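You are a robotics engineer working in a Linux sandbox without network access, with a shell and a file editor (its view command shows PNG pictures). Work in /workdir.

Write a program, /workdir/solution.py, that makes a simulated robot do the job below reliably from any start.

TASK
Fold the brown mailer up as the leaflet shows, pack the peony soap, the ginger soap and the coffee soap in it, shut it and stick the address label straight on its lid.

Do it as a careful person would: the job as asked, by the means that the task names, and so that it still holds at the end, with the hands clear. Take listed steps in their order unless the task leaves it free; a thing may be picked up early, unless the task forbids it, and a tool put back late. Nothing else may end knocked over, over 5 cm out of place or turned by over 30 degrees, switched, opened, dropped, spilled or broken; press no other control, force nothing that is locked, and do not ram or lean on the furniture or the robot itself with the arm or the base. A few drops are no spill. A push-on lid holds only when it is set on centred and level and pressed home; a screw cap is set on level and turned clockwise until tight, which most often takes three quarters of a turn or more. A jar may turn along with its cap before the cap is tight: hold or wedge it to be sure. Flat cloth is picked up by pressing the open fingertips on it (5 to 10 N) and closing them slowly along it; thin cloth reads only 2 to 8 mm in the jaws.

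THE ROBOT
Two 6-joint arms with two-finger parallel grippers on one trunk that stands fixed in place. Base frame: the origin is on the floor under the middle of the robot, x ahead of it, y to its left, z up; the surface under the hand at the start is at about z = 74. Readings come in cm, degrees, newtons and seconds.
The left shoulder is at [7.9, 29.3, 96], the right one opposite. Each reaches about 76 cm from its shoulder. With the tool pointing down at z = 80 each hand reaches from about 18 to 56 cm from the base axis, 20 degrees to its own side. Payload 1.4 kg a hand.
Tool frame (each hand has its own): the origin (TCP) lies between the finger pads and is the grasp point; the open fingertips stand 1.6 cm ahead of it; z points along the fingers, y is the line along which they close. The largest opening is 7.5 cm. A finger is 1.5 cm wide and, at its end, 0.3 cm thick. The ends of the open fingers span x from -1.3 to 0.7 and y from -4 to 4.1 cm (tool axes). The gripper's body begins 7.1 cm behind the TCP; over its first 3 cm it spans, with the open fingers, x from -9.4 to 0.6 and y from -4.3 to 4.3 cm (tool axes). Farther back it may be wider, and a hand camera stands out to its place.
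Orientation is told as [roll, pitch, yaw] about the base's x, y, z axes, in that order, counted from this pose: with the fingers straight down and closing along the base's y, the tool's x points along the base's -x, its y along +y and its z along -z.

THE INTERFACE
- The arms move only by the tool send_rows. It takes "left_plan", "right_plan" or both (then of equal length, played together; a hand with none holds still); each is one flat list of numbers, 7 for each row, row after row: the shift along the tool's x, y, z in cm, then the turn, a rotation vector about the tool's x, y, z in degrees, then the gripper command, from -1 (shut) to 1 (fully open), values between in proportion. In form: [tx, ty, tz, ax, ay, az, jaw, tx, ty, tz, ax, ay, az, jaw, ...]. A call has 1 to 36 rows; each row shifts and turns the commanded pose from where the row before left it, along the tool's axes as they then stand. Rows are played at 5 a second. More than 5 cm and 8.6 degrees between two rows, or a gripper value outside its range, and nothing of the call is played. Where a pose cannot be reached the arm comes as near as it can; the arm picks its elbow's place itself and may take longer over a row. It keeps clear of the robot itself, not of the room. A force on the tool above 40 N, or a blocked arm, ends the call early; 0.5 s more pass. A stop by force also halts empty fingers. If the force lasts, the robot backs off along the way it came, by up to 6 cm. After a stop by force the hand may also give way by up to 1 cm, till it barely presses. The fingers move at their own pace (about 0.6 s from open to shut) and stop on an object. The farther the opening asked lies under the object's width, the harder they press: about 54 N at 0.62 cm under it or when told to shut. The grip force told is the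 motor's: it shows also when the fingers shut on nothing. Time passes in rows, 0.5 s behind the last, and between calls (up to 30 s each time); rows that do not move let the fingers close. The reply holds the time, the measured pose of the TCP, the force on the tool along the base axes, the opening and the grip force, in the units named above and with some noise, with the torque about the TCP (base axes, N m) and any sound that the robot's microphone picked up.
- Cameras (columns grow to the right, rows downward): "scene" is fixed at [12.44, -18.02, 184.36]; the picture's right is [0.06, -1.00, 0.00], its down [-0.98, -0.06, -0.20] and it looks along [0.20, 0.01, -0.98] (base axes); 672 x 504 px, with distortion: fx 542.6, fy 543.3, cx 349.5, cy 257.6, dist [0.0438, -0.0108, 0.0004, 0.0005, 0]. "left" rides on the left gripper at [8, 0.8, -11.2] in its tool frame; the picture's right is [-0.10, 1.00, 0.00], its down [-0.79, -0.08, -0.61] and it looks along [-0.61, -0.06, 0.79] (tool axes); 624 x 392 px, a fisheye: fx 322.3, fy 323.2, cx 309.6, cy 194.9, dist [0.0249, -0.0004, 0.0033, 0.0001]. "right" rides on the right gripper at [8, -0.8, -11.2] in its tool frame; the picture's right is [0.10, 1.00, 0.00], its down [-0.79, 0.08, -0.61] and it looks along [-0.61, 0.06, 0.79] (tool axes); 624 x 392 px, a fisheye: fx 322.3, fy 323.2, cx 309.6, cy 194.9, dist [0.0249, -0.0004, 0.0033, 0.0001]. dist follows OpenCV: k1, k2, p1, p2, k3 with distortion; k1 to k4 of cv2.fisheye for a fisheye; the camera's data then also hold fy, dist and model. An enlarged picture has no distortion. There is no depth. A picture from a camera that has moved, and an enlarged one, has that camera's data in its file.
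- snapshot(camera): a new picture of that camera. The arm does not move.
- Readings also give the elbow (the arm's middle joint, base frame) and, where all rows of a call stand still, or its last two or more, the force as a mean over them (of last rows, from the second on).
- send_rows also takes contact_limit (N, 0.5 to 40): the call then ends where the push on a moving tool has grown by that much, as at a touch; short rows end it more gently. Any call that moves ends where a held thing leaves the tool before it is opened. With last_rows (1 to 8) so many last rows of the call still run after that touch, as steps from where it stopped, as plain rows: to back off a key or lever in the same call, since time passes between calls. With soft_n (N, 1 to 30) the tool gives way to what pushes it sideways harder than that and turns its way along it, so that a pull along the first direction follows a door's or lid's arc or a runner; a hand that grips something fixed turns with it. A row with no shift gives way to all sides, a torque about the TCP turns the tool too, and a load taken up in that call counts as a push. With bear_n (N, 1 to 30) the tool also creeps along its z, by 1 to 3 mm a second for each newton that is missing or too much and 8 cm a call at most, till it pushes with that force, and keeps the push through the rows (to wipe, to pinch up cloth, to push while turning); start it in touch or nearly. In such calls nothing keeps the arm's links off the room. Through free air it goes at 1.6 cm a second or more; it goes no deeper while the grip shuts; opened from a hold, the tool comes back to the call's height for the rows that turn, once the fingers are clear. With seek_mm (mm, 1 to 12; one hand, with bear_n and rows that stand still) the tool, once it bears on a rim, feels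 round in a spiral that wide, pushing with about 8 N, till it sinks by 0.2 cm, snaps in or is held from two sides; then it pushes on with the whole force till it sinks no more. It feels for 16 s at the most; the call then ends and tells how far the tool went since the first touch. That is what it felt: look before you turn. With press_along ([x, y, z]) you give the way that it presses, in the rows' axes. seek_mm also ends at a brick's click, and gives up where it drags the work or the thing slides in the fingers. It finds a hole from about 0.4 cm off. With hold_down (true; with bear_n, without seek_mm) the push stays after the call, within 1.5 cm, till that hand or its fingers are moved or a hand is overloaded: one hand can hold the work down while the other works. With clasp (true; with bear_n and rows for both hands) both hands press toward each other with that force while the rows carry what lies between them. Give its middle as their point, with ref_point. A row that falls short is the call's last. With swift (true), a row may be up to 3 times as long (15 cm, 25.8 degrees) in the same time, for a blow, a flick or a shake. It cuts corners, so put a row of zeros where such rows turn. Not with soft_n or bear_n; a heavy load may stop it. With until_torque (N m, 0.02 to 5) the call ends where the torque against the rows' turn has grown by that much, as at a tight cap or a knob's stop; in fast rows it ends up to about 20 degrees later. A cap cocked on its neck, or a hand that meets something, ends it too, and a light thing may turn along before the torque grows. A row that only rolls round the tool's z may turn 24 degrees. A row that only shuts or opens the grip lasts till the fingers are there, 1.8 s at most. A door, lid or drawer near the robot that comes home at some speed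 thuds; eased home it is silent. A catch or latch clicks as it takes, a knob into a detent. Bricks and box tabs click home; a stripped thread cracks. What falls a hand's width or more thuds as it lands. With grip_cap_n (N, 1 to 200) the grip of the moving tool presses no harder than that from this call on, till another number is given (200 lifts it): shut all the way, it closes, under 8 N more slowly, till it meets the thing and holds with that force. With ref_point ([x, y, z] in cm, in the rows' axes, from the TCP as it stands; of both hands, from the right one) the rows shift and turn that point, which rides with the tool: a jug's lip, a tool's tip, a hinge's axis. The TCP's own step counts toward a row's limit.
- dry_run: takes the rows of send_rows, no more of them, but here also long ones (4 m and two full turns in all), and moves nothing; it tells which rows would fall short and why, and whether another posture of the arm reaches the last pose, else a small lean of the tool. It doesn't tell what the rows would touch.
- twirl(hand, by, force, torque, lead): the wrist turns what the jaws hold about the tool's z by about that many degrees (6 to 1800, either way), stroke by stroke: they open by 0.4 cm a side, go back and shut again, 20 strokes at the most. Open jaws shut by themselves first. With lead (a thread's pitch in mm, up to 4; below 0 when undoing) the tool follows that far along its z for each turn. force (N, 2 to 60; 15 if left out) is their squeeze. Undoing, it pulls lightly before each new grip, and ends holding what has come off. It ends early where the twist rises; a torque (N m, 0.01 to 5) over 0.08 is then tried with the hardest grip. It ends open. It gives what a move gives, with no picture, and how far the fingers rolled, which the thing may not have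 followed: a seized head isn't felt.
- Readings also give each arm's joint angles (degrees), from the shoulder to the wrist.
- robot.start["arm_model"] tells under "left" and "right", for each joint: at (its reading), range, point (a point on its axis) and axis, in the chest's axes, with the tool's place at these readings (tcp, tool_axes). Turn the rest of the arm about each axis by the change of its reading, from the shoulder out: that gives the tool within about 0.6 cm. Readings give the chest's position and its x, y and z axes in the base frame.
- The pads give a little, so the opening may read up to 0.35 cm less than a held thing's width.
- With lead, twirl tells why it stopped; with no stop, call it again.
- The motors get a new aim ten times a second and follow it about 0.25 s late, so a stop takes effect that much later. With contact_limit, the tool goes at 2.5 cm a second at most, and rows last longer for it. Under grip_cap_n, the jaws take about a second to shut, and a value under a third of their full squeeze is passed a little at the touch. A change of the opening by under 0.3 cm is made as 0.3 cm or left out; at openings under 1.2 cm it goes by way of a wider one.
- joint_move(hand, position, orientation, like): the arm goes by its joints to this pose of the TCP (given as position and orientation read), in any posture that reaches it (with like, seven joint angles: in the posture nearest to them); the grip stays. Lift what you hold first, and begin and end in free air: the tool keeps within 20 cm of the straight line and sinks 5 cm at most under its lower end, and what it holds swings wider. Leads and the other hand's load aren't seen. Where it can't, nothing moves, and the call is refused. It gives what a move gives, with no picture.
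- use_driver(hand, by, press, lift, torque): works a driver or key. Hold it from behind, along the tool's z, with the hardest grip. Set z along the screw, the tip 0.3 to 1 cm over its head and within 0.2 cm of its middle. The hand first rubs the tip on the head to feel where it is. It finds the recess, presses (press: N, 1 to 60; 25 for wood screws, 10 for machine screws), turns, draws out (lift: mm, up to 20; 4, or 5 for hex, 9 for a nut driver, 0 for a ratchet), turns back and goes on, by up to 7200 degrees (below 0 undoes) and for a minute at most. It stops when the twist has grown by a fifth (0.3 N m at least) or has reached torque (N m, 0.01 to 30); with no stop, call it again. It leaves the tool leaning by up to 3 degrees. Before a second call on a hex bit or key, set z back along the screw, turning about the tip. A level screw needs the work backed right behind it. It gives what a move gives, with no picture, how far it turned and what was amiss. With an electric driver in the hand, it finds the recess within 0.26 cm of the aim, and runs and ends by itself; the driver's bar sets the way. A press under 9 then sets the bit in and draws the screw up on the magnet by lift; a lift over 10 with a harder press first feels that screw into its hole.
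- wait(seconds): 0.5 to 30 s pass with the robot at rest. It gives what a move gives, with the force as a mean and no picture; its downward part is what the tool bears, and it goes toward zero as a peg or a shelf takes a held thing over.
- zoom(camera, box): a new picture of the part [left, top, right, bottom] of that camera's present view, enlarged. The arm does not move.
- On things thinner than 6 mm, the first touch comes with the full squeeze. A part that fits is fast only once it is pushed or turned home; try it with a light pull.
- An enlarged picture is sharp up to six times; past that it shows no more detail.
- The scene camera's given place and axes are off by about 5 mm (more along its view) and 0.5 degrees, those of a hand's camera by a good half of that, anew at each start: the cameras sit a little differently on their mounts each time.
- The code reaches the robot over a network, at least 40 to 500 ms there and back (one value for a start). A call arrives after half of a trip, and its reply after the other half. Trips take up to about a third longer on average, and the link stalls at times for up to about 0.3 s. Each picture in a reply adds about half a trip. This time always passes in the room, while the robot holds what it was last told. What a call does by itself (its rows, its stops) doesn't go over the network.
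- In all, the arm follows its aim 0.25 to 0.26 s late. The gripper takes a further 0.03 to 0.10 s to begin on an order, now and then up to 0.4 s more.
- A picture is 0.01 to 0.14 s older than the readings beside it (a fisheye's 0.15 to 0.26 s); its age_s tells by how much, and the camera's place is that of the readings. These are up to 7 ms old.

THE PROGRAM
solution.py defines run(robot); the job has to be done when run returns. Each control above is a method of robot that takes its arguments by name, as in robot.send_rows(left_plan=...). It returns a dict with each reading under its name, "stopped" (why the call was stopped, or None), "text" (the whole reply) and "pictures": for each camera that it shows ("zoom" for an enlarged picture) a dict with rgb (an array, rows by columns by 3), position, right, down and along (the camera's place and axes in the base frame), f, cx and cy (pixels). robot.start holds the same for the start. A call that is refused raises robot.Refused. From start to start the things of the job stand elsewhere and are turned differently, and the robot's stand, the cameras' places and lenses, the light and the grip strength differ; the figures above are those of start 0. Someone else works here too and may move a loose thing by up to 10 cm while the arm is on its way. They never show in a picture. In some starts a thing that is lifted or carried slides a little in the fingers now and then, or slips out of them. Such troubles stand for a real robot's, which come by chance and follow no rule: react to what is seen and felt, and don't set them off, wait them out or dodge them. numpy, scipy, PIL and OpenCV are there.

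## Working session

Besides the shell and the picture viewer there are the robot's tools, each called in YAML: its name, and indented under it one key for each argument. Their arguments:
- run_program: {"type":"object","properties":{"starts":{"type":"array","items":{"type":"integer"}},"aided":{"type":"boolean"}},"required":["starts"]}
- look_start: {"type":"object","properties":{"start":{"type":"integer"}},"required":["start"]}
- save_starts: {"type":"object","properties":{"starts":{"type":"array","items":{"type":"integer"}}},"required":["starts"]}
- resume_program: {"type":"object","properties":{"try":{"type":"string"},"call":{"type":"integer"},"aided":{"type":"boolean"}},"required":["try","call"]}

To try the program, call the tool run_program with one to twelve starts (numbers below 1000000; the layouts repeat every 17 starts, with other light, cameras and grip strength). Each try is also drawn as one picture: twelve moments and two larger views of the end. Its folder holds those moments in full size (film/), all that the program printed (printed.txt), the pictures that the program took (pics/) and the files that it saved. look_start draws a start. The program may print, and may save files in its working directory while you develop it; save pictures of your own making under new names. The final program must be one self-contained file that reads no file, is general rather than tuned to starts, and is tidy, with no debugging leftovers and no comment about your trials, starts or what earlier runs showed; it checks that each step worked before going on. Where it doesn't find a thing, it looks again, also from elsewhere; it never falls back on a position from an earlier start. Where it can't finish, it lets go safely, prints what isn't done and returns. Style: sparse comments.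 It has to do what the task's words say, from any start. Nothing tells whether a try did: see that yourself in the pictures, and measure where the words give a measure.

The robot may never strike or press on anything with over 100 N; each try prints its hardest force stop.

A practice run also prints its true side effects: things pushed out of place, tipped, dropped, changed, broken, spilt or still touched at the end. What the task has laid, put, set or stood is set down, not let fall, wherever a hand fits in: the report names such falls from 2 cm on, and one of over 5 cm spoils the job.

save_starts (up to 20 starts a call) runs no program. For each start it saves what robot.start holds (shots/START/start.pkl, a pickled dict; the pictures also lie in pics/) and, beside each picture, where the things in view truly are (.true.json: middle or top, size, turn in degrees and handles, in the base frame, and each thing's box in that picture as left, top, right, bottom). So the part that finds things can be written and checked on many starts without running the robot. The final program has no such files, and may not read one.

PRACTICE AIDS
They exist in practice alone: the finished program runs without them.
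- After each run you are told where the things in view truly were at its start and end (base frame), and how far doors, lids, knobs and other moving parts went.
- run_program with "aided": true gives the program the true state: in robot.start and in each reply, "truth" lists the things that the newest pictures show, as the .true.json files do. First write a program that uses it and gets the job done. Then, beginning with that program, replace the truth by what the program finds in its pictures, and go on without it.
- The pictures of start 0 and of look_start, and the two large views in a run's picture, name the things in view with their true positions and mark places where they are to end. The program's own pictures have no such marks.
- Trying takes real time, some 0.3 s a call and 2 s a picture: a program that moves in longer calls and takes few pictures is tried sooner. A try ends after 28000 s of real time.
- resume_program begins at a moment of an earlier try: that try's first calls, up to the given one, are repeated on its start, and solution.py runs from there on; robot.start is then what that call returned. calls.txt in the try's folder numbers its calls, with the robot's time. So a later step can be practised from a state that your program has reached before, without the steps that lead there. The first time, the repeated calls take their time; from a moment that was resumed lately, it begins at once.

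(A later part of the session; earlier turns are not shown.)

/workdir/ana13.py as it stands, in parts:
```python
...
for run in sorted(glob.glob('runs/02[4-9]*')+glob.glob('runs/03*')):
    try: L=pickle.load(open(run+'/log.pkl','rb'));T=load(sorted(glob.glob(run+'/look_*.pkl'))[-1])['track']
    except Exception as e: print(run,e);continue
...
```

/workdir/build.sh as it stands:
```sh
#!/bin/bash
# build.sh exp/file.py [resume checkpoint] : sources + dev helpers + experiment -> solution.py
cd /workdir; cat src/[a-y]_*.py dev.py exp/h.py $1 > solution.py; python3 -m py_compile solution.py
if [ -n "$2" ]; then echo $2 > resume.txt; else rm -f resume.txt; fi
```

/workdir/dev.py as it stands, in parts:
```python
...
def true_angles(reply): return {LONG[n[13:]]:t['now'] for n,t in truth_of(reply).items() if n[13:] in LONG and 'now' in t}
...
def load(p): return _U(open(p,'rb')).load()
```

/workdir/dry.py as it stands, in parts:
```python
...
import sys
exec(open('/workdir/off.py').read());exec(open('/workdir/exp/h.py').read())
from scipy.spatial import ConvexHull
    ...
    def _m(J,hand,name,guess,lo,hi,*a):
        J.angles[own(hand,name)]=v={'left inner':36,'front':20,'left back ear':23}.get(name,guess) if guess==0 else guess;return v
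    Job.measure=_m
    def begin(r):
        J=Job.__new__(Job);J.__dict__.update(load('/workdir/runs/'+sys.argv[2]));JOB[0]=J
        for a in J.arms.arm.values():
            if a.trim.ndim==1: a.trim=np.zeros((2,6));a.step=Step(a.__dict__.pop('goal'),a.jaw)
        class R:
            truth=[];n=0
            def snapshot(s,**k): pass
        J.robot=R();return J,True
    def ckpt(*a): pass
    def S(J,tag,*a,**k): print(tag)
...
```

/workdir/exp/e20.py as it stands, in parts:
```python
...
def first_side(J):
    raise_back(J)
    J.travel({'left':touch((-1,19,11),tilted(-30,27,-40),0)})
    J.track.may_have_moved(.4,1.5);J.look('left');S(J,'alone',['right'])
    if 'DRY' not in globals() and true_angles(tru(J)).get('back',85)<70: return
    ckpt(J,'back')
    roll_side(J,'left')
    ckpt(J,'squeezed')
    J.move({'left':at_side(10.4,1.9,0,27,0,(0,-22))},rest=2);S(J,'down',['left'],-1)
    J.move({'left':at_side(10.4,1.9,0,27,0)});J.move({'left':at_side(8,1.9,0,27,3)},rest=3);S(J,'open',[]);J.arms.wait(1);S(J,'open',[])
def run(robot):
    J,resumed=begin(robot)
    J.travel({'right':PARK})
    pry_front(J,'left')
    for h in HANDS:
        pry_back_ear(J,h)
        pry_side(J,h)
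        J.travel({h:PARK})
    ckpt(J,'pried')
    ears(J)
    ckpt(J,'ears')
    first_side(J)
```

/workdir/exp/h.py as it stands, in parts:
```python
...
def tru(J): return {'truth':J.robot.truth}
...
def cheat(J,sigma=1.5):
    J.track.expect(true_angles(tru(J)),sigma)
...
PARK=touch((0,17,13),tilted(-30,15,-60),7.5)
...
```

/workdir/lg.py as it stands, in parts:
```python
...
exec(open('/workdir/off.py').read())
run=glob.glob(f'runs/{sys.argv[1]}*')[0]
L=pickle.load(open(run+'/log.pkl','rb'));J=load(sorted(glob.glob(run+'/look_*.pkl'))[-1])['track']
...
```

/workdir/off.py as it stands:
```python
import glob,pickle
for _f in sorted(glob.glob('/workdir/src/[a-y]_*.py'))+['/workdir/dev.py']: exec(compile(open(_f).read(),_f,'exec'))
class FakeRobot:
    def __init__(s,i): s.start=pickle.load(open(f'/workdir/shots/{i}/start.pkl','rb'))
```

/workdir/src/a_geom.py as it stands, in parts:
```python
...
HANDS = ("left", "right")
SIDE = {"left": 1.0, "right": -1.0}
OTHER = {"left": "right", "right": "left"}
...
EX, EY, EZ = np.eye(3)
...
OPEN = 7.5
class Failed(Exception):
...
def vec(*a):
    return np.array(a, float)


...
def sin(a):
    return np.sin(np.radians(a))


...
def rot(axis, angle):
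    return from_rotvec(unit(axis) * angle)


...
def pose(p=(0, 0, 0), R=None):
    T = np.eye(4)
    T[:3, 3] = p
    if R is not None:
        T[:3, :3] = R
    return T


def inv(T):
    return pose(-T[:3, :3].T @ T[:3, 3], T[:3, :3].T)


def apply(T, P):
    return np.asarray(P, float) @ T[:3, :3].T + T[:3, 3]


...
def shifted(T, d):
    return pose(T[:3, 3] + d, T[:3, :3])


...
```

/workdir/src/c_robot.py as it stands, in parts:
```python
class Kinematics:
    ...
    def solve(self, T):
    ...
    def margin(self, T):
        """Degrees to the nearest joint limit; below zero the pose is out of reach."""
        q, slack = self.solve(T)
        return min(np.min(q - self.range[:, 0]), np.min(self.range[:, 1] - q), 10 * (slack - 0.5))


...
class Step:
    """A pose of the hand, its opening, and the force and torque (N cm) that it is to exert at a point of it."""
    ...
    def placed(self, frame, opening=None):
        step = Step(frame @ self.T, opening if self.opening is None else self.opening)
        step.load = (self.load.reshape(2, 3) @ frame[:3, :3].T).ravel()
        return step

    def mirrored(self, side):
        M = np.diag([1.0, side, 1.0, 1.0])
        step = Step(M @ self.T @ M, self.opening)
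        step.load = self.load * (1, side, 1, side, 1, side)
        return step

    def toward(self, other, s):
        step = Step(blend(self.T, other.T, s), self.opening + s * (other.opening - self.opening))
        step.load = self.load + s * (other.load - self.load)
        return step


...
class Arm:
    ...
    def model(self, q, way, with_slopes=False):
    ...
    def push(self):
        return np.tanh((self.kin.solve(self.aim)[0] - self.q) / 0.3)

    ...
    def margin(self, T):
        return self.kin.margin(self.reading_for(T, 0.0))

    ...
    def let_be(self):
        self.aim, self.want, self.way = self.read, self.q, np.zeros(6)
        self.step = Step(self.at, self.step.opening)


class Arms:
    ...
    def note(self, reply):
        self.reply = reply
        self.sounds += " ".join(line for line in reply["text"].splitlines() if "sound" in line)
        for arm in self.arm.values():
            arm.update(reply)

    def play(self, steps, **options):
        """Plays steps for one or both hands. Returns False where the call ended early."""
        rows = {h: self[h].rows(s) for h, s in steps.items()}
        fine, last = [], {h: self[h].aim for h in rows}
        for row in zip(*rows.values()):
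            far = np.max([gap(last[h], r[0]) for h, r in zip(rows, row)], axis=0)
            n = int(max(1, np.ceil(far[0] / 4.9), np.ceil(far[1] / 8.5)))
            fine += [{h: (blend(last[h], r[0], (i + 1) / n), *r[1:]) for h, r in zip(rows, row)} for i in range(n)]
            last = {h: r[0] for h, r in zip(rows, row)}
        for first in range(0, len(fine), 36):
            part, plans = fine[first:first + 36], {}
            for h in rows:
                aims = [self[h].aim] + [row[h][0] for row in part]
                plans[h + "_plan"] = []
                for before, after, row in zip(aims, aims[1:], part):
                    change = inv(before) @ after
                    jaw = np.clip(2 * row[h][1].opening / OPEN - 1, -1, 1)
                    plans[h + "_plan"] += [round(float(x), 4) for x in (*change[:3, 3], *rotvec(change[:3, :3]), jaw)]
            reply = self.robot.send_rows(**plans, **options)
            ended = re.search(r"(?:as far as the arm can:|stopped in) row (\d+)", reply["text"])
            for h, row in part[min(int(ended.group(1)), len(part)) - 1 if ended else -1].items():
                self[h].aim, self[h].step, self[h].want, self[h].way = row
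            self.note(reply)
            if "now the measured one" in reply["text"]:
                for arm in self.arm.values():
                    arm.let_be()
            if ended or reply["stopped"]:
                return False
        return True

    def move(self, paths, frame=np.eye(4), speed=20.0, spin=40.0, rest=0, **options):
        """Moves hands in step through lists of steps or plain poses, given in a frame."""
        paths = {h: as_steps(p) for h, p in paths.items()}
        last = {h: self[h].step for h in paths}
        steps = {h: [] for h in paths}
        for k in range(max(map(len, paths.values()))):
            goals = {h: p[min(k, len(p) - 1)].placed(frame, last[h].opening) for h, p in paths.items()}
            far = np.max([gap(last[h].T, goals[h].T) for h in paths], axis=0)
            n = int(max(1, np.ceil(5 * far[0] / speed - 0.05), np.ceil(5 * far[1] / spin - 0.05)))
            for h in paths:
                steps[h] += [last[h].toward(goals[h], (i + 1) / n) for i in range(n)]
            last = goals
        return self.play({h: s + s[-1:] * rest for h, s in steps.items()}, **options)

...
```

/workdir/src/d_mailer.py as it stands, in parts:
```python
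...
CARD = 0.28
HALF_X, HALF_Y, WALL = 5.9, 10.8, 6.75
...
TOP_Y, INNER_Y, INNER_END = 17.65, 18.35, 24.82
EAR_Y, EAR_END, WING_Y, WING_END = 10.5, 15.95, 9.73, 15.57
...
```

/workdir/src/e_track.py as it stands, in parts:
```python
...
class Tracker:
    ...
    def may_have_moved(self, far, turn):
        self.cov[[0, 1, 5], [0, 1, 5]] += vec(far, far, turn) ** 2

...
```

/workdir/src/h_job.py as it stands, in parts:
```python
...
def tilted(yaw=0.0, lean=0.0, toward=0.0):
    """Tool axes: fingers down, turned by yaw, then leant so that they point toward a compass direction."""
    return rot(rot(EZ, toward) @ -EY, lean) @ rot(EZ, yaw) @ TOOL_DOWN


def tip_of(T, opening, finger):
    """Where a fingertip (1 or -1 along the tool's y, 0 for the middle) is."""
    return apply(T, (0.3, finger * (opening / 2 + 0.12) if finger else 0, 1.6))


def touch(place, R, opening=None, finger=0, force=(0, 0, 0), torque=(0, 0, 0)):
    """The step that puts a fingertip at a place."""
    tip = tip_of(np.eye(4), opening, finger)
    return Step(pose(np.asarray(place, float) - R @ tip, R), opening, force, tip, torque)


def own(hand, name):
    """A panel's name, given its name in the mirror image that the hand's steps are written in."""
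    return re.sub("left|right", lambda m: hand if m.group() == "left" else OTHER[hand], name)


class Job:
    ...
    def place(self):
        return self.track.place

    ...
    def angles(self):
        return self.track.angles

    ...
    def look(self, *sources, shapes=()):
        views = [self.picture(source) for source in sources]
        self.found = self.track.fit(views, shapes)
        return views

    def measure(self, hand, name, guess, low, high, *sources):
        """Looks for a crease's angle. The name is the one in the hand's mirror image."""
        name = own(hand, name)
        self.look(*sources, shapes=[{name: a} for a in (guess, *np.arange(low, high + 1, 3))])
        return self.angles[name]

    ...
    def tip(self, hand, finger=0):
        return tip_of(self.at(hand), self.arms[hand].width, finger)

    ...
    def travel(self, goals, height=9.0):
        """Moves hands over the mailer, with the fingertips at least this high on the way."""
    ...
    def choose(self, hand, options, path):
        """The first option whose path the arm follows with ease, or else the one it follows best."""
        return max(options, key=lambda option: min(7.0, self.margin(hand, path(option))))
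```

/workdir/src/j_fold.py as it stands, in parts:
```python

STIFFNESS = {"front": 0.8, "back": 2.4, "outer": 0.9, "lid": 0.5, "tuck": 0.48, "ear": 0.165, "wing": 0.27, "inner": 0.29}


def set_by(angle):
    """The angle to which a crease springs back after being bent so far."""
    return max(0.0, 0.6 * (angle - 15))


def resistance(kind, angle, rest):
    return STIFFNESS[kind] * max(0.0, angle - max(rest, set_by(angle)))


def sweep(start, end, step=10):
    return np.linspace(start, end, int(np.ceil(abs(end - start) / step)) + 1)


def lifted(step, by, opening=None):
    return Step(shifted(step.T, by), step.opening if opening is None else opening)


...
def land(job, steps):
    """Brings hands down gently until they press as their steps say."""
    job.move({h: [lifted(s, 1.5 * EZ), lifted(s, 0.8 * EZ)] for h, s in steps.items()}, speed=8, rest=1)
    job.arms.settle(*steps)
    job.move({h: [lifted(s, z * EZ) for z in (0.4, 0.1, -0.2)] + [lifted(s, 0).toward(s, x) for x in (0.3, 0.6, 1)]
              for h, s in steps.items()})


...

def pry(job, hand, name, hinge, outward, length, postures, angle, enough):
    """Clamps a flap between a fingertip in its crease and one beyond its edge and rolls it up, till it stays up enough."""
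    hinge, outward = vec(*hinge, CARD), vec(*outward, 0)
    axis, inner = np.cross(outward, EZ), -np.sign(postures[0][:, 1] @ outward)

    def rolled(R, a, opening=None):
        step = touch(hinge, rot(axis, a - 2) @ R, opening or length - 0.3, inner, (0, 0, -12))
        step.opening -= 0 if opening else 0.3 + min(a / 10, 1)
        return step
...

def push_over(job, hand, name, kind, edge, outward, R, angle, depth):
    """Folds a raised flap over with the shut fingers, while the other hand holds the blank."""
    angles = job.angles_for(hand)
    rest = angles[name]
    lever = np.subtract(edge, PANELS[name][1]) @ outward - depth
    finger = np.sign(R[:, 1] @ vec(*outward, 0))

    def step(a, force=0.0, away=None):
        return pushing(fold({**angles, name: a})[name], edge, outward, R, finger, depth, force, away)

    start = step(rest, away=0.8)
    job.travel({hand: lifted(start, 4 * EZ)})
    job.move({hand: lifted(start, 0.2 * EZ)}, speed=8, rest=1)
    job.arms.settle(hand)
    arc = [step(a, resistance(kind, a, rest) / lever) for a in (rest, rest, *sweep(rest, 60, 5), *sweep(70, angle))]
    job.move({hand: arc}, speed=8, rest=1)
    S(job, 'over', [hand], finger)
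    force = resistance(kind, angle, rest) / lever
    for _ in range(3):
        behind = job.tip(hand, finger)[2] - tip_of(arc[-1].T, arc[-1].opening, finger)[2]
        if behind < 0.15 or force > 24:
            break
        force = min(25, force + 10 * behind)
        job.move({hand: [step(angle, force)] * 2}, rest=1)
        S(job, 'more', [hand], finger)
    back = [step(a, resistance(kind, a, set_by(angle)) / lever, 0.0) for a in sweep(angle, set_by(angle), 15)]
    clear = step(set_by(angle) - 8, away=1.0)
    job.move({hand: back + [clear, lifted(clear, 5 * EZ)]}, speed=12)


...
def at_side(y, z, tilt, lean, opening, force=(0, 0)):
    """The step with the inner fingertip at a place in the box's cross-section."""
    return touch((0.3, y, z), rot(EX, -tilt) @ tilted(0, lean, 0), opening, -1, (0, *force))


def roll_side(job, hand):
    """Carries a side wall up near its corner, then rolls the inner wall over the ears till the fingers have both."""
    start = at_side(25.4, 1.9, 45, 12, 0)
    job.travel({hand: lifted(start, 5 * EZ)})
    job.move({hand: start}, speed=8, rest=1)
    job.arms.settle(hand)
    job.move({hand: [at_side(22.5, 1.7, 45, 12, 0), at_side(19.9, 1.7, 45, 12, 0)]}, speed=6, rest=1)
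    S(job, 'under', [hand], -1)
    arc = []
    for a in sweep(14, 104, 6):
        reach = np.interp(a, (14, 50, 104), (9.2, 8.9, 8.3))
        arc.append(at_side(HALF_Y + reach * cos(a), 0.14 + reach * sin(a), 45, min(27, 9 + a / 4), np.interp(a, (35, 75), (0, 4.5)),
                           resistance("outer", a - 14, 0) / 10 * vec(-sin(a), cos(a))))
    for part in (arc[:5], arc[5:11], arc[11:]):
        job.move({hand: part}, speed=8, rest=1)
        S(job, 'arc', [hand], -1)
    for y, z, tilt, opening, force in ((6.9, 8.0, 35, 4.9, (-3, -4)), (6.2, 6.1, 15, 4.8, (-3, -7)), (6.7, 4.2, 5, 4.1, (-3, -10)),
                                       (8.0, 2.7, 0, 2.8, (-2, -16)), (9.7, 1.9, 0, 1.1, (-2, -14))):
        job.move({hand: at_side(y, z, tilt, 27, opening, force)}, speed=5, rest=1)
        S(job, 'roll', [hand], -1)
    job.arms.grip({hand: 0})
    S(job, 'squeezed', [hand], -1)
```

View /workdir/pics/leaf2.png

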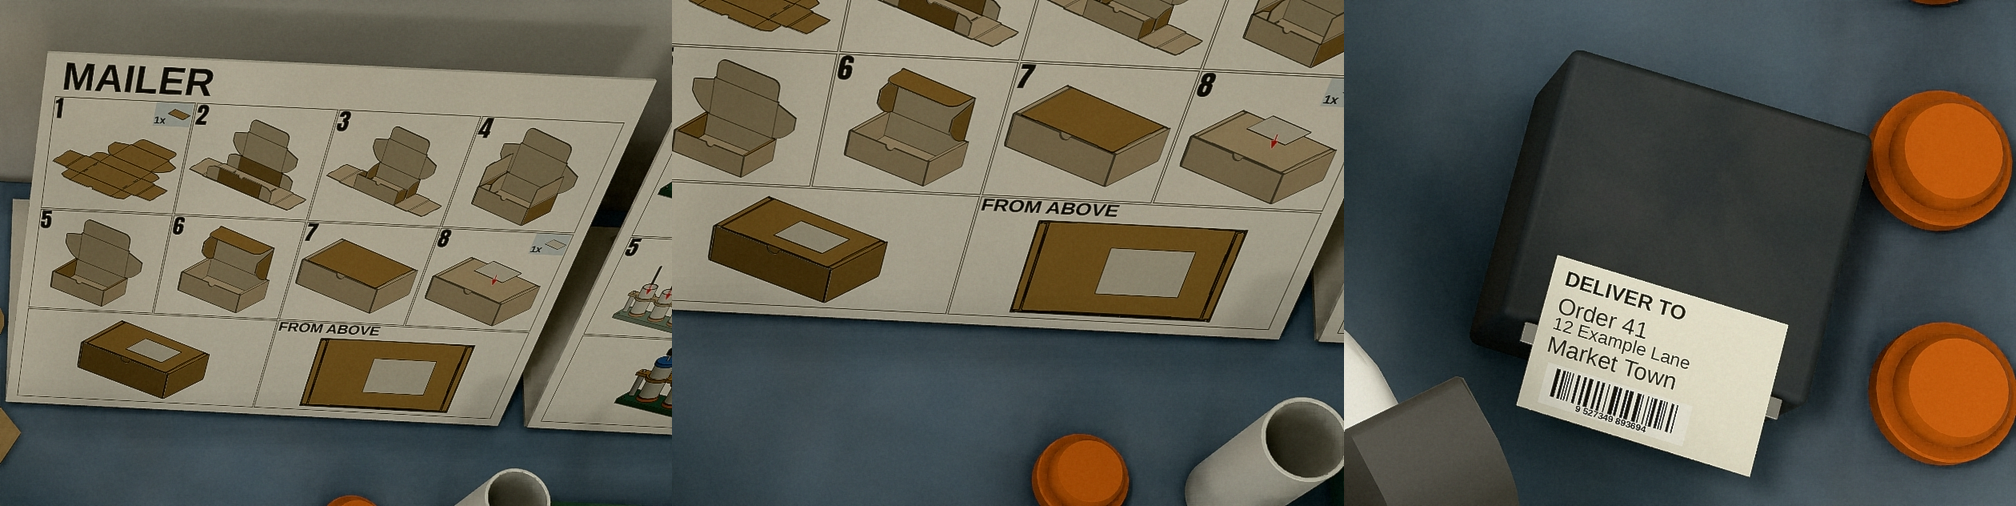

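```bash
cd /workdir && cat > tq.py <<'E'
import sys
exec(open('/workdir/off.py').read())
run=glob.glob(f'runs/{sys.argv[1]}*')[0]
L=pickle.load(open(run+'/log.pkl','rb'));J=load(sorted(glob.glob(run+'/look_*.pkl'))[-1])['track']
h=sys.argv[2];P=np.array(eval(sys.argv[3]),float)
for i,l in list(enumerate(L))[int(sys.argv[4]):int(sys.argv[5]) or None]:
    A=J.arms[h];T=inv(J.place)@A.model(A.kin.solve(l[h]['read'])[0],0.);R=J.place[:3,:3].T
    f=-R@l[h]['f'];t=-R@l[h]['t']*100
    print(i,re.sub(r'\s+',' ',f"{apply(T,(.3,0,1.6)).round(1)} z{T[:3,2].round(2)} w{l[h]['w']:.1f} F{f.round()} Mtcp{t.round()} Mhinge{(t+np.cross(T[:3,3]-P,f)).round()}"),l.get('text','')[:40])
E
python3 tq.py 038 left "(-5.9,6,0.2)" 0 8; python3 tq.py 038 left "(-5.9,6,0.2)" 27 34;echo; python3 tq.py 037 right "(5.9,-10.5,0.14)" 3 19 | sed -n '1,3p;13,20p'; echo;  python3 tq.py 037 left "(0,10.8,0.14)" 18 0
```

```text
0 [-0.1 11.5 10.6] z[ 0.08 -0.16 -0.98] w7.5 F[ 0. -2. 3.] Mtcp[12. 9. 9.] Mhinge[49. -7. -2.] 
1 [-9.5 4.9 2.4] z[ 0.05 -0.45 -0.89] w7.5 F[ 0. -1. -3.] Mtcp[-12. -7. -7.] Mhinge[ -8. -15. -5.] 
2 [-9.5 4.8 1. ] z[ 0.05 -0.45 -0.89] w7.5 F[-1. -1. -3.] Mtcp[-11. -1. -4.] Mhinge[ -8. -13. -3.] 
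3 [-9.5 5. 0. ] z[ 0.06 -0.44 -0.9 ] w7.5 F[ -5. 0. -15.] Mtcp[ 7. -56. 20.] Mhinge[ 15. -115. 17.] 
4 [-9.7 5. -0. ] z[ 0.05 -0.44 -0.9 ] w6.4 F[ -1. 0. -16.] Mtcp[ 6. -7. 9.] Mhinge[ 14. -69. 8.] 
5 [-9.4 4.8 1.3] z[-0.25 -0.48 -0.84] w5.9 F[-5. 1. -2.] Mtcp[5. 5. 1.] Mhinge[ 3. -15. -7.] |stopped in row 11 (left hand): the forc
6 [-9.4 4.7 7.1] z[ 0.09 -0.44 -0.89] w7.5 F[-6. 2. 0.] Mtcp[-1. -6. 8.] Mhinge[-21. -60. -6.] 
7 [-9.7 5.7 2.1] z[ 0.08 -0.43 -0.9 ] w7.5 F[ 0. 1. -3.] Mtcp[-10. -4. -5.] Mhinge[-13. -14. -9.] 
27 [-8.8 5.7 0.1] z[ 0.08 -0.44 -0.89] w7.5 F[ -2. 1. -18.] Mtcp[ -0. -60. 9.] Mhinge[ -5. -115. 5.] 
28 [-9.3 5.7 -0. ] z[ 0.06 -0.45 -0.89] w6.3 F[ 1. 1. -18.] Mtcp[ 5. -17. 4.] Mhinge[ 1. -79. -1.] 
29 [-7.7 5.3 2.7] z[-0.6 -0.47 -0.65] w6.2 F[ 7. 0. -16.] Mtcp[-7. 54. 1.] Mhinge[-4. 68. 2.] 
30 [-9.3 5.2 6.9] z[ 0.08 -0.44 -0.9 ] w7.5 F[-6. 2. 2.] Mtcp[ -2. -10. 6.] Mhinge[-19. -54. -3.] 
31 [ 7.9 14. 2.4] z[ 0.48 0.01 -0.88] w6.6 F[-0. 1. -3.] Mtcp[ 1. -11. 10.] Mhinge[-26. 27. 24.] 
32 [ 8.5 13.7 1.2] z[ 0.5 0. -0.87] w6.6 F[ 0. 1. -3.] Mtcp[ -4. -14. 8.] Mhinge[-27. 24. 17.] 
33 [ 8.4 13.7 0.6] z[ 0.49 0. -0.87] w6.6 F[ 8. -3. -2.] Mtcp[-6. 7. 6.] Mhinge[-16. 48. -90.] 

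3 [ 9.2 -10.3 3.4] z[ 0.05 -0.01 -1. ] w3.5 F[ 9. 5. -1.] Mtcp[-9. 9. -5.] Mhinge[-32. 55. 10.] 
4 [ 9.2 -10.3 3.4] z[ 0.05 -0. -1. ] w0.2 F[ 8. 4. -1.] Mtcp[-5. 2. -5.] Mhinge[-27. 41. 9.] 
5 [ 7.1 -10.3 4.3] z[ 0.53 0.01 -0.85] w0.2 F[ -5. -2. -12.] Mtcp[ -3. -50. -14.] Mhinge[ 5. -72. -14.] 
15 [ 2.6 -10.3 3.5] z[ 0.53 0. -0.85] w0.2 F[ -3. -3. -11.] Mtcp[ 5. 14. -12.] Mhinge[ 17. -43. 0.] 
16 [ 2.6 -10.3 3.5] z[ 0.53 0.01 -0.85] w0.2 F[ -3. -1. -10.] Mtcp[ 5. 16. -10.] Mhinge[ 8. -42. -4.] 
17 [ 2.6 -10.3 3.5] z[ 0.53 0. -0.85] w0.2 F[ -3. -2. -10.] Mtcp[ 7. 10. -14.] Mhinge[ 13. -45. -7.] 
18 [ 2.6 -10.3 3.5] z[ 0.53 0. -0.85] w0.2 F[ -3. -2. -10.] Mtcp[ -0. 11. -14.] Mhinge[ 9. -42. -4.] 

18 [ 0.4 26. 2. ] z[ 0.21 -0.69 -0.69] w0.0 F[ 0. 0. -3.] Mtcp[-6. -3. 6.] Mhinge[-56. -1. 1.] 
19 [ 0.3 25.8 1.8] z[ 0.21 -0.69 -0.69] w0.0 F[ 1. -2. -3.] Mtcp[-10. -3. 6.] Mhinge[-50. -1. -4.] 
20 [-0. 20.3 1.7] z[ 0.21 -0.69 -0.69] w0.0 F[-5. -3. 4.] Mtcp[10. -1. 13.] Mhinge[ 58. -14. 64.] 
21 [ 0.1 18.2 5.9] z[ 0.31 -0.68 -0.67] w0.4 F[-4. -4. 2.] Mtcp[ 6. -2. 6.] Mhinge[ 46. -26. 37.] 
22 [ 0.1 14.2 7.7] z[ 0.43 -0.67 -0.61] w4.3 F[-5. -4. 3.] Mtcp[ 5. -11. 8.] Mhinge[ 49. -54. 32.] 
23 [0.2 9.8 7.4] z[ 0.44 -0.66 -0.61] w4.3 F[ 5. -4. -4.] Mtcp[8. 5. 8.] Mhinge[42. 46. 8.] 
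24 [0.3 8.9 6.8] z[ 0.45 -0.52 -0.73] w4.8 F[ 1. -2. 3.] Mtcp[19. 10. 2.] Mhinge[32. 15. 3.] 
25 [-0.1 8.5 5. ] z[ 0.44 -0.24 -0.87] w4.8 F[ 3. -4. -3.] Mtcp[11. 11. 1.] Mhinge[43. 29. 9.] 
26 [-0.4 8.7 3.8] z[ 0.43 -0.09 -0.9 ] w4.1 F[ 5. -5. -10.] Mtcp[18. 9. 6.] Mhinge[66. 28. 20.] 
27 [-0.3 9.2 3.5] z[ 0.42 -0.02 -0.91] w3.3 F[ 5. -5. -23.] Mtcp[ 43. 18. -29.] Mhinge[103. 25. -18.] 
28 [-0.2 9.7 3.5] z[ 0.44 -0.04 -0.9 ] w2.5 F[ 3. 1. -22.] Mtcp[ -8. 1. -32.] Mhinge[ 12. 3. -29.] 
29 [-0.2 9.9 3.5] z[ 0.44 -0.04 -0.9 ] w2.0 F[ 4. 1. -23.] Mtcp[-11. 20. -30.] Mhinge[ 5. 24. -27.] 
30 [-0.7 10.8 2.6] z[ 0.43 0. -0.9 ] w0.9 F[ 8. -3. -31.] Mtcp[ 33. 55. -12.] Mhinge[42. 52. -9.] 
31 [ 0.3 10.5 3.3] z[ 0.45 -0.02 -0.89] w0.9 F[ 8. -1. -3.] Mtcp[-18. -35. -0.] Mhinge[-11. 3. 3.] 
32 [1.6 9.9 3.8] z[ 0.49 -0.04 -0.87] w2.9 F[ 1. 1. -4.] Mtcp[ 8. -11. 8.] Mhinge[ 4. -3. 10.] 
33 [1.6 9.9 3.8] z[ 0.49 -0.04 -0.87] w2.9 F[ 1. 1. -4.] Mtcp[ 4. -15. 4.] Mhinge[ 1. -6. 6.] 
```

```bash
cd /workdir
python3 - <<'E'
s=open('src/c_robot.py').read()
old=s[s.index("            self.note(reply)\n            if \"now the measured one\""):s.index("    def move(self, paths")]
new='''            self.note(reply)
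            if "now the measured one" in reply["text"]:
                idle = {h: self[h].step for h in HANDS if h not in rows}
                for arm in self.arm.values():
                    arm.let_be()
                if "left the tool" in reply["text"]:
                    left = fine[first + min(int(ended.group(1)), len(part)) - 1:]
                    return self.play({h: [idle[h] if h in idle else row[h][1] for row in left] for h in HANDS}, **options)
                if idle:
                    self.play({h: [step] * 2 for h, step in idle.items()})
            if ended or reply["stopped"]:
                return False
        return True

'''
s=s.replace(old,new);open('src/c_robot.py','w').write(s)

s=open('src/j_fold.py').read()
s=s.replace(s[s.index("STIFFNESS = {"):s.index("def set_by")],'CREASE_LENGTH = {"front": 21, "back": 21, "lid": 19.5, "tuck": 18.4, "side": 11.6, "wing": 10.5, "ear": 6.25}\n\n\n')
s=s.replace('''    return STIFFNESS[kind] * max(0.0, angle - max(rest, set_by(angle)))
''','''    """The torque (N cm) that holds a crease at an angle, given the angle at which it rests."""
    peak = max(angle, max(rest, 0) / 0.6 + 15)
    share = max(0.0, angle - set_by(peak)) / (peak - set_by(peak))
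    return CREASE_LENGTH[kind] * np.interp(peak, (30, 90), (3.2, 2.1)) * share
''')
s=s.replace(s[s.index("def pry(job"):s.index("def push_over")],'''def pry(job, hand, name, kind, hinge, outward, length, postures, angle, enough):
    """Clamps a flap between a fingertip behind its crease and one at its edge and rolls it up, till it stays up enough."""
    hinge, outward = vec(*hinge, CARD), vec(*outward, 0)
    edge = (hinge + length * outward) * (1, 1, 0)
    axis, inner = np.cross(outward, EZ), -np.sign(postures[0][:, 1] @ outward)
    span, clamp, press = min(OPEN, length + 0.3), max(11, 1.8 * resistance(kind, 15, 0) / length), vec(0, 0, -17)

    def rolled(R, a, opening=None):
        torque = 0 if opening else resistance(kind, a, rest)
        step = touch(hinge - 0.1 * outward, rot(axis, a - 2) @ R, opening or length, inner, press, torque * axis)
        step.opening -= 0 if opening else 0.5 + min(a / 10, 1)
        return step

    def beside(gap, force):
        return touch(edge + (gap + 0.12) * outward, rot(axis, -8) @ R, span, -inner, force)

    rest = job.angles[own(hand, name)]
    R = job.choose(hand, postures, lambda R: rolled(R, angle))
    turns = [a for a in (0, 0, 1, 2, 4, 7, *sweep(10, angle, 5)) if job.margin(hand, rolled(R, a)) > 2]
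    for _ in range(5):
        if rest > enough:
            return
        job.travel({hand: lifted(beside(0.9, (0, 0, 0)), (2.5 + length * sin(rest)) * EZ)})
        job.look(hand)
        land(job, {hand: beside(0.9, -5 * EZ)})
        for gap in (-0.5, -1.0, -1.5):
            job.move({hand: beside(gap, -5 * EZ - 3 * outward)}, speed=3, rest=1)
            pushed = (edge - job.tip(hand, -inner)) @ outward + 0.12
            S(job, 'drag', [hand], -inner)
            if pushed > 0.2:
                break
        job.track.place = job.place @ pose(-pushed * outward * (1, SIDE[hand], 1))
        flat = rolled(R, 0, span)
        flat = Step(shifted(flat.T, (length - span) * outward), span, press, tip_of(np.eye(4), span, inner))
        job.move({hand: [beside(0, -5 * EZ), beside(0, -5 * EZ).toward(flat, 0.5), flat, flat]})
        flat.opening = span - 0.7
        job.move({hand: flat}, rest=4, grip_cap_n=clamp)
        S(job, 'clamp', [hand], inner)
        job.move({hand: [rolled(R, a) for a in turns]})
        S(job, 'rolled', [hand], inner)
        if set_by(rest + angle) < enough:
            again = [rolled(R, a, OPEN) for a in (turns[-1], turns[-1], 3)] + [rolled(R, a) for a in (3, 3, 3, *turns[4:])]
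            job.move({hand: again})
            S(job, 'again', [hand], inner)
        free = touch(hinge + 0.3 * EZ, rot(axis, turns[-1] - 2) @ R, OPEN, inner)
        job.move({hand: [free, touch(hinge + 2 * EZ, rot(axis, 25) @ R, OPEN, inner), touch(hinge + 7 * EZ, R, OPEN, inner)]},
                 rest=2, grip_cap_n=200)
        job.track.may_have_moved(0.4, 1.5)
        rest = job.measure(hand, name, 0, 6, enough + 18, hand)
    if rest < enough:
        raise Failed(f"the {own(hand, name)} flap would not lift")


def pry_side(job, hand):
    pry(job, hand, "left top", "side", (0, TOP_Y), (0, 1), INNER_END - TOP_Y, [tilted(0, a, 0) for a in (10, 18, 26)], 62, 12)


def pry_back_ear(job, hand):
    pry(job, hand, "left back ear", "ear", (8.6, EAR_Y), (0, 1), EAR_END - EAR_Y, [tilted(0, a, 0) for a in (15, 22, 28)], 55, 14)


def pry_front(job, hand):
    pry(job, hand, "front", "front", (-HALF_X, 6), (-1, 0), WALL, [tilted(-90, a, -90) for a in (12, 20, 27)], 48, 14)


''')
s=s.replace('''    job.move({hand: arc}, speed=8, rest=1)
    S(job, 'over', [hand], finger)
''','''    job.move({hand: arc, OTHER[hand]: [bracing(s) for s in arc]}, speed=8, rest=1)
    S(job, 'over', [hand], finger)
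''').replace('''    start = step(rest, away=0.8)
''','''    def bracing(push):
        brace = hold.placed(np.eye(4))
        brace.load[:2] -= 0.8 * push.load[:2] * (1, -1)
        return brace

    hold = job.arms[OTHER[hand]].step.placed(inv(job.place)).mirrored(SIDE[OTHER[hand]])
    start = step(rest, away=0.8)
''')
s=s.replace('resistance("outer", a - 14, 0) / 10','resistance("side", a - 8, 0) / 10')
i=s.index("    for y, z, tilt, opening, force in");j=s.index("        job.move({hand: at_side(y, z, tilt, 27")
s=s[:i]+'''    for y, z, tilt, opening, force in ((6.9, 7.5, 35, 4.9, (-3, -3)), (6.0, 5.5, 15, 5.0, (-2, -4)), (6.5, 3.7, 5, 4.3, (-2, -4)),
                                       (7.9, 2.4, 0, 2.9, (-2, -4)), (9.7, 1.8, 0, 1.1, (-2, -3))):
'''+s[j:]
s=s.replace("start = at_side(25.4, 1.9, 45, 12, 0)","start = at_side(25.7, 1.2, 45, 12, 0)").replace("[at_side(22.5, 1.7, 45, 12, 0), at_side(19.9, 1.7, 45, 12, 0)]","[at_side(22.5, 1.2, 45, 12, 0), at_side(19.7, 1.6, 45, 12, 0)]")
s=s.replace("(9.2, 8.9, 8.3)","(9.0, 8.7, 8.1)")
open('src/j_fold.py','w').write(s)
s=open('dry.py').read()
s=s.replace("{'left inner':36,","{'left top':20,");open('dry.py','w').write(s)
s=open('exp/e20.py').read()
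s=s.replace("    J.move({'left':at_side(10.4,1.9,0,27,0,(0,-22))},rest=2);S(J,'down',['left'],-1)\n    J.move({'left':at_side(10.4,1.9,0,27,0)});J.move({'left':at_side(8,1.9,0,27,3)},rest=3)","    J.move({'left':at_side(8,1.9,0,27,3)},rest=3)")
s=s.replace("    ckpt(J,'pried')\n","    ckpt(J,'pried')\n    if 'DRY' not in globals() and true_angles(tru(J)).get('right top',20)<12: return\n")
open('exp/e20.py','w').write(s)
E
cat > exp/e21.py <<'E'
def run(robot):
    J,resumed=begin(robot)
    J.travel({'right':PARK})
    for h in HANDS:
        pry_side(J,h);S(J,'done',[])
        J.travel({h:PARK})
    pry_front(J,'left');S(J,'done',[])
E
python3 dry.py exp/e21.py 026_start10/ck_placed.pkl 2>&1 | head -20 | cut -c1-160;  ./build.sh exp/e21.py 026_start10/ck_placed.pkl
```

```text
    r n8 m41  
    l n8 m35  
    l n3 m53  
    l n6 m52 T/tipA:-0.3 
    l n4 m53 li/tipA:-0.2 T/tipA:-0.1 
drag
    l n4 m53 T/tipA:-0.1 li/tipA:-0.1 
    l n5 m55 lo/tipB:-0.1 
clamp
    l n18 m8 li/tipA:-0.2 
rolled
    l n12 m8  
done
    l n8 m37  
    r n9 m42  
    r n3 m55  
    r n6 m55 T/tipB:-0.3 
    r n4 m55 ri/tipB:-0.2 
drag
    r n4 m55 ri/tipB:-0.1 
```

resume_program:
  try: "026_start10"
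  call: 40
  aided: true

```text
start 10: the program ran to its end; ended at 159 s after 65 calls; force stops 0; side effects: none; picture: runs/039_start10/film.png
truly, at the start (base frame, cm): brown mailer middle [37.3, -3.3, 74.1], turned -107.0 degrees; peony soap middle [35.1, 31.4, 75.0], turned -165.0 degrees; brown mailer inside top [37.7, -3.4, 74.3], turned -107.0 degrees; ginger soap middle [59.8, 26.1, 75.0], turned -124.0 degrees; coffee soap middle [49.0, 29.2, 75.0], turned -1.0 degrees; address label middle [38.6, -40.0, 81.6], turned -86.0 degrees; brown mailer right outer wall middle [33.2, -16.9, 74.1], turned to -0.0 degrees (shut 90.0, open 0.0); brown mailer front wall middle [28.4, -0.6, 74.1], turned to 0.0 degrees (shut 90.0, open 0.0); brown mailer right front ear middle [24.7, -13.2, 74.1], turned to -0.0 degrees (shut 90.0, open 0.0); brown mailer right wall top middle [32.1, -20.5, 74.1], turned to 0.0 degrees (shut 90.0, open 0.0); brown mailer back wall middle [46.2, -6.0, 74.1], turned to -0.0 degrees (shut 90.0, open 0.0); brown mailer right back ear middle [42.3, -18.5, 74.1], turned to 0.0 degrees (shut 90.0, open 0.0); brown mailer right inner wall middle [31.0, -24.0, 74.1], turned to 0.0 degrees (shut 90.0, open 0.0); brown mailer left front ear middle [32.3, 11.9, 74.1], turned to -0.0 degrees (shut 90.0, open 0.0); brown mailer left outer wall middle [41.4, 10.3, 74.1], turned to -0.0 degrees (shut 90.0, open 0.0); brown mailer right lid wing middle [51.4, -20.3, 74.1], turned to 0.0 degrees (shut 90.0, open 0.0)
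truly, at the end (base frame, cm): brown mailer middle [37.8, -2.6, 74.2], turned -92.0 degrees; peony soap middle [35.1, 31.4, 75.0], turned -165.0 degrees; brown mailer inside top [38.2, -2.6, 74.3], turned -92.0 degrees; ginger soap middle [59.8, 26.1, 75.0], turned -124.0 degrees; coffee soap middle [49.0, 29.2, 75.0], turned -1.0 degrees; address label middle [38.6, -40.0, 81.6], turned -86.0 degrees; brown mailer left front ear middle [29.3, 10.8, 75.1], turned to 0.1 degrees (shut 90.0, open 0.0); brown mailer front wall middle [28.7, -2.3, 75.1], turned to 16.6 degrees (shut 90.0, open 0.0); brown mailer right inner wall middle [37.1, -23.9, 75.7], turned to 26.7 degrees (shut 90.0, open 0.0); brown mailer left outer wall middle [38.3, 11.6, 74.2], turned to 0.1 degrees (shut 90.0, open 0.0); brown mailer right wall top middle [37.2, -20.6, 74.2], turned to -0.6 degrees (shut 90.0, open 0.0); brown mailer right outer wall middle [37.3, -16.8, 74.2], turned to 0.2 degrees (shut 90.0, open 0.0); brown mailer right back ear middle [46.5, -16.1, 74.2], turned to 0.0 degrees (shut 90.0, open 0.0); brown mailer left wall top middle [38.5, 15.4, 74.2], turned to -0.9 degrees (shut 90.0, open 0.0); brown mailer right front ear middle [28.3, -15.4, 75.1], turned to 0.0 degrees (shut 90.0, open 0.0); brown mailer left inner wall middle [38.6, 18.7, 75.7], turned to 28.2 degrees (shut 90.0, open 0.0)
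truly, parts that move: brown mailer right outer wall turns from 90 (shut) to 0 (open) degrees: -0 at the start, -0.1 to 0.2 on the way, 0.2 at the end; brown mailer front wall turns from 90 (shut) to 0 (open) degrees: 0 at the start, 0 to 46.7 on the way, 16.6 at the end; brown mailer right front ear turns from 90 (shut) to 0 (open) degrees: -0 at the start, -0 to -0 on the way, 0 at the end; brown mailer right wall top turns from 90 (shut) to 0 (open) degrees: 0 at the start, -0.6 to 0.8 on the way, -0.6 at the end; brown mailer back wall turns from 90 (shut) to 0 (open) degrees: -0 at the start, -0 to -0 on the way, -0 at the end; brown mailer right back ear turns from 90 (shut) to 0 (open) degrees: 0 at the start, 0 to 0 on the way, 0 at the end; brown mailer right inner wall turns from 90 (shut) to 0 (open) degrees: 0 at the start, 0 to 61.9 on the way, 26.7 at the end; brown mailer left front ear turns from 90 (shut) to 0 (open) degrees: -0 at the start, -0 to 0.1 on the way, 0.1 at the end
.] x[ 0. 1. -15.] w6.1 g13 M[ 0. -0.5] 0 li63 
  look55  [120 130] [39.23 -1.96] -0.9 li0/28 lt24/-1
done M[-0. -0.1] -0 li28 
  look58  [129 143] [39.1  -2.17] -1.2 li0/28 lt24/-1
drag r[-0.1 25.5 -0. ] e[-0.1 1. -0. ][2. 0. 1.] x[-0. -5. -4.] w7.5 M[0.1 0.1] 0  
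drag r[-0.1 25.1 -0. ] e[-0.1 1.1 -0. ][2. 0. 1.] x[ 0. -5. -4.] w7.5 M[0.1 0.1] 0  
drag r[-0.1 24.9 -0. ] e[-0.1 1.5 -0. ][3. 0. 1.] x[-0. -6. -3.] w7.5 M[0.1 0.1] 0  
clamp r[-0.3 17.7 0.1] e[-0.3 0.2 -0.2][ 1. 0. -0.] x[ -0. 0. -17.] w6.9 g8 M[ 0.1 -0.1] 0  
rolled r[-0.1 17.8 0.5] e[-0.1 -0.1 -0.3][-0. 1. -0.] x[ 0. -0. -14.] w6.1 g10 M[ 0.1 -0.1] 0 ri62 
  look68  [128 142] [38.92 -2.06] -1.2 ri0/27 rt24/-1 li0/28 lt24/-1
done M[ 0.3 -0.1] 0 ri27 
  look71  [136 147] [38.82 -2.08] -1.0 ri0/27 rt25/-1 lt24/-1 li0/28
drag l[-13.8 6. -0. ] e[-1.4 0. -0. ][0. 3. 0.] x[ 5. 1. -4.] w7.3 g3 M[ 0.4 -0.1] -0  
drag l[-13.8 6.1 -0. ] e[-1.9 0.1 -0. ][-0. 4. -0.] x[ 5. 1. -5.] w7.3 g2 M[ 0.4 -0.1] -0  
drag l[-13.8 6.1 -0. ] e[-2.4 0.1 -0. ][-0. 5. -1.] x[ 6. 1. -5.] w7.3 g3 M[ 0.4 -0.1] -0  
clamp l[-6. 6.5 0. ] e[-0.1 0.5 -0.2][2. 1. 2.] x[ -0. -1. -17.] w6.4 M[ 1.3 -0.1] -0  
rolled l[-5.5 6.3 0.2] e[ 0.8 0.3 -0.6][ 1. -0. 2.] x[ -3. -0. -14.] w5.3 M[ 1.1 -0.1] -0  
  look81  [130 137] [38.22 -2.26] -2.1 ri0/27 rt25/-1 lt24/-1 li0/28
  look83  [141 145] [38.19 -2.36] -2.1 ri0/27 rt25/-1 lt24/-1 li0/28
drag l[-13.7 6. -0. ] e[-1.4 0. -0. ][-0. 3. 0.] x[ 5. 1. -5.] w7.1 g2 M[ 0.3 -0.1] 0  
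drag l[-13.7 6. -0. ] e[-1.9 0. -0. ][ 0. 4. -0.] x[ 5. 1. -4.] w7.1 g3 M[ 0.3 -0.1] 0  
drag l[-13.7 6. -0.1] e[-2.4 0. -0.1][-0. 5. -0.] x[ 6. 1. -4.] w7.1 g3 M[ 0.3 -0.1] 0  
clamp l[-5.8 6.6 0. ] e[-0. 0.6 -0.3][1. 1. 2.] x[ -0. -1. -17.] w6.5 M[ 1.2 -0.1] 0  
rolled l[-5.6 6.1 0.3] e[ 0.7 0.1 -0.5][ 1. -1. 2.] x[ -2. 0. -13.] w5.2 M[ 1. -0.1] 0  
  look93  [133 136] [37.84 -2.32] -2.6 ri0/27 rt25/-1 lt24/-1 li0/28
  look95  [139 146] [37.8  -2.36] -2.6 ri0/27 rt25/-1 lt24/-1 li0/28
drag l[-13.5 7. -0.6] e[-1.2 1. -0.6][2. 2. 0.] x[4. 1. 0.] w7.1 M[ 0.3 -0.1] -0  
drag l[-13.5 7. -0.4] e[-1.7 1. -0.4][ 2. 3. -0.] x[ 4. 0. -1.] w7.1 M[ 0.4 -0.1] -0  
drag l[-13.5 7. -0.4] e[-2.2 1. -0.4][ 2. 4. -0.] x[ 5. 0. -0.] w7.1 g3 M[ 0.4 -0.1] -0  
clamp l[-5.9 7.5 0. ] e[-0.1 1.5 -0.3][2. 1. 1.] x[ 0. -2. -20.] w6.4 M[ 0.9 -0. ] -0  
rolled l[-5.4 7. 0.7] e[0.7 0.9 0.1][ 1. -1. 1.] x[ -3. -2. -15.] w6.0 g16 M[ 0.8 -0. ] 1 F47 
  look105  [130 138] [37.6  -2.32] -2.3 ri0/27 rt25/-1 lt24/-1 li0/28
done M[ 0.2 -0.3] 0 F17
```

```bash
cd /workdir && python3 - <<'E'
s=open('src/j_fold.py').read()
s=s.replace(s[s.index("def pry(job"):s.index("def pry_side")],'''def pry(job, hand, name, kind, hinge, outward, length, postures, angle, enough):
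    """Clamps a flap between a fingertip behind its crease and one at its edge and rolls it up, till it stays up enough."""
    hinge, outward = vec(*hinge, CARD), vec(*outward, 0)
    axis, inner = np.cross(outward, EZ), -np.sign(postures[0][:, 1] @ outward)
    clamp, press = max(10, 1.8 * resistance(kind, 15, 0) / length), vec(0, 0, -17)
    span, behind = min(OPEN, length + 1.2), 0.4

    def planted(opening, roll, share):
        """The outer fingertip stands on the table, and the inner one bears a share of the push."""
        step = touch(hinge * (1, 1, 0) + (length + 0.92) * outward, rot(axis, roll) @ R, opening, -inner)
        return Step(step.T, opening, press * (0.5 + share), tip_of(np.eye(4), opening, inner * (2 * share - 1)))

    def rolled(R, a):
        step = touch(hinge - behind * outward, rot(axis, a - 2) @ R, length + behind - 0.3 - a / 150, inner, press,
                     resistance(kind, a, rest) * axis)
        step.opening -= np.interp(a, (20, 40), (0.4, 1.0))
        return step

    rest = job.angles[own(hand, name)]
    R = job.choose(hand, postures, lambda R: rolled(R, angle))
    turns = [a for a in (0, 0, 1, 2, 4, 7, *sweep(10, angle, 5)) if job.margin(hand, rolled(R, a)) > 2]
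    for _ in range(5):
        if rest > enough:
            return
        down = planted(span, -2.3, 0.4)
        job.travel({hand: lifted(down, (2.5 + length * sin(rest)) * EZ)})
        job.look(hand)
        land(job, {hand: down})
        job.move({hand: [planted(span - x, -2.3, 0.4) for x in (0.4, 0.8, 1.2)]}, rest=4, grip_cap_n=clamp)
        S(job, 'drawn', [hand], -inner)
        if span < length + 1.2:
            job.move({hand: [planted(span - 1.2, -8, 0)] * 2 + [planted(span - x, -8, 0) for x in (0.8, 0.4, 0, 0)]})
            S(job, 'spanned', [hand], -inner)
            job.move({hand: planted(span, -2.3, 0.7)}, spin=15, rest=1)
        job.track.place = job.place @ pose(((job.tip(hand, -inner) - hinge) @ outward - 0.12 - length) * outward * (1, SIDE[hand], 1))
        job.move({hand: rolled(R, 0)}, rest=3)
        S(job, 'clamp', [hand], inner)
        job.move({hand: [rolled(R, a) for a in turns[:9]]})
        S(job, 'rolled', [hand], inner)
        job.move({hand: [rolled(R, a) for a in turns[9:]]})
        S(job, 'rolled', [hand], inner)
        free = touch(hinge + 0.3 * EZ, rot(axis, turns[-1] - 2) @ R, OPEN, inner)
        job.move({hand: [free, touch(hinge + 2 * EZ, rot(axis, 25) @ R, OPEN, inner), touch(hinge + 7 * EZ, R, OPEN, inner)]},
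                 rest=2, grip_cap_n=200)
        job.track.may_have_moved(0.4, 1.5)
        rest = job.measure(hand, name, 0, 6, enough + 18, hand)
    if rest < enough:
        raise Failed(f"the {own(hand, name)} flap would not lift")


''')
open('src/j_fold.py','w').write(s)
E
cat > exp/e21.py <<'E'
def run(robot):
    J,resumed=begin(robot)
    J.travel({'right':PARK})
    for h in HANDS:
        pry_side(J,h);S(J,'done',[])
        J.travel({h:PARK})
        if 'DRY' not in globals(): cheat(J)
    pry_front(J,'left');S(J,'done',[])
E
python3 dry.py exp/e21.py 026_start10/ck_placed.pkl 2>&1 | head -20 | cut -c1-160;  ./build.sh exp/e21.py 026_start10/ck_placed.pkl
```

```text
    r n8 m41  
    l n8 m35  
    l n3 m54  
    l n6 m54 T/tipA:-0.3 lt/tipB:-0.1 
    l n7 m54 T/tipA:-0.1 
drawn
    l n6 m52 T/tipA:-0.1 
spanned
    l n3 m53 T/tipA:-0.1 
    l n4 m54  
clamp
    l n9 m54  
rolled
    l n9 m11  
rolled
    l n12 m12  
done
    l n8 m37  
    r n9 m42  
    r n3 m47  
```

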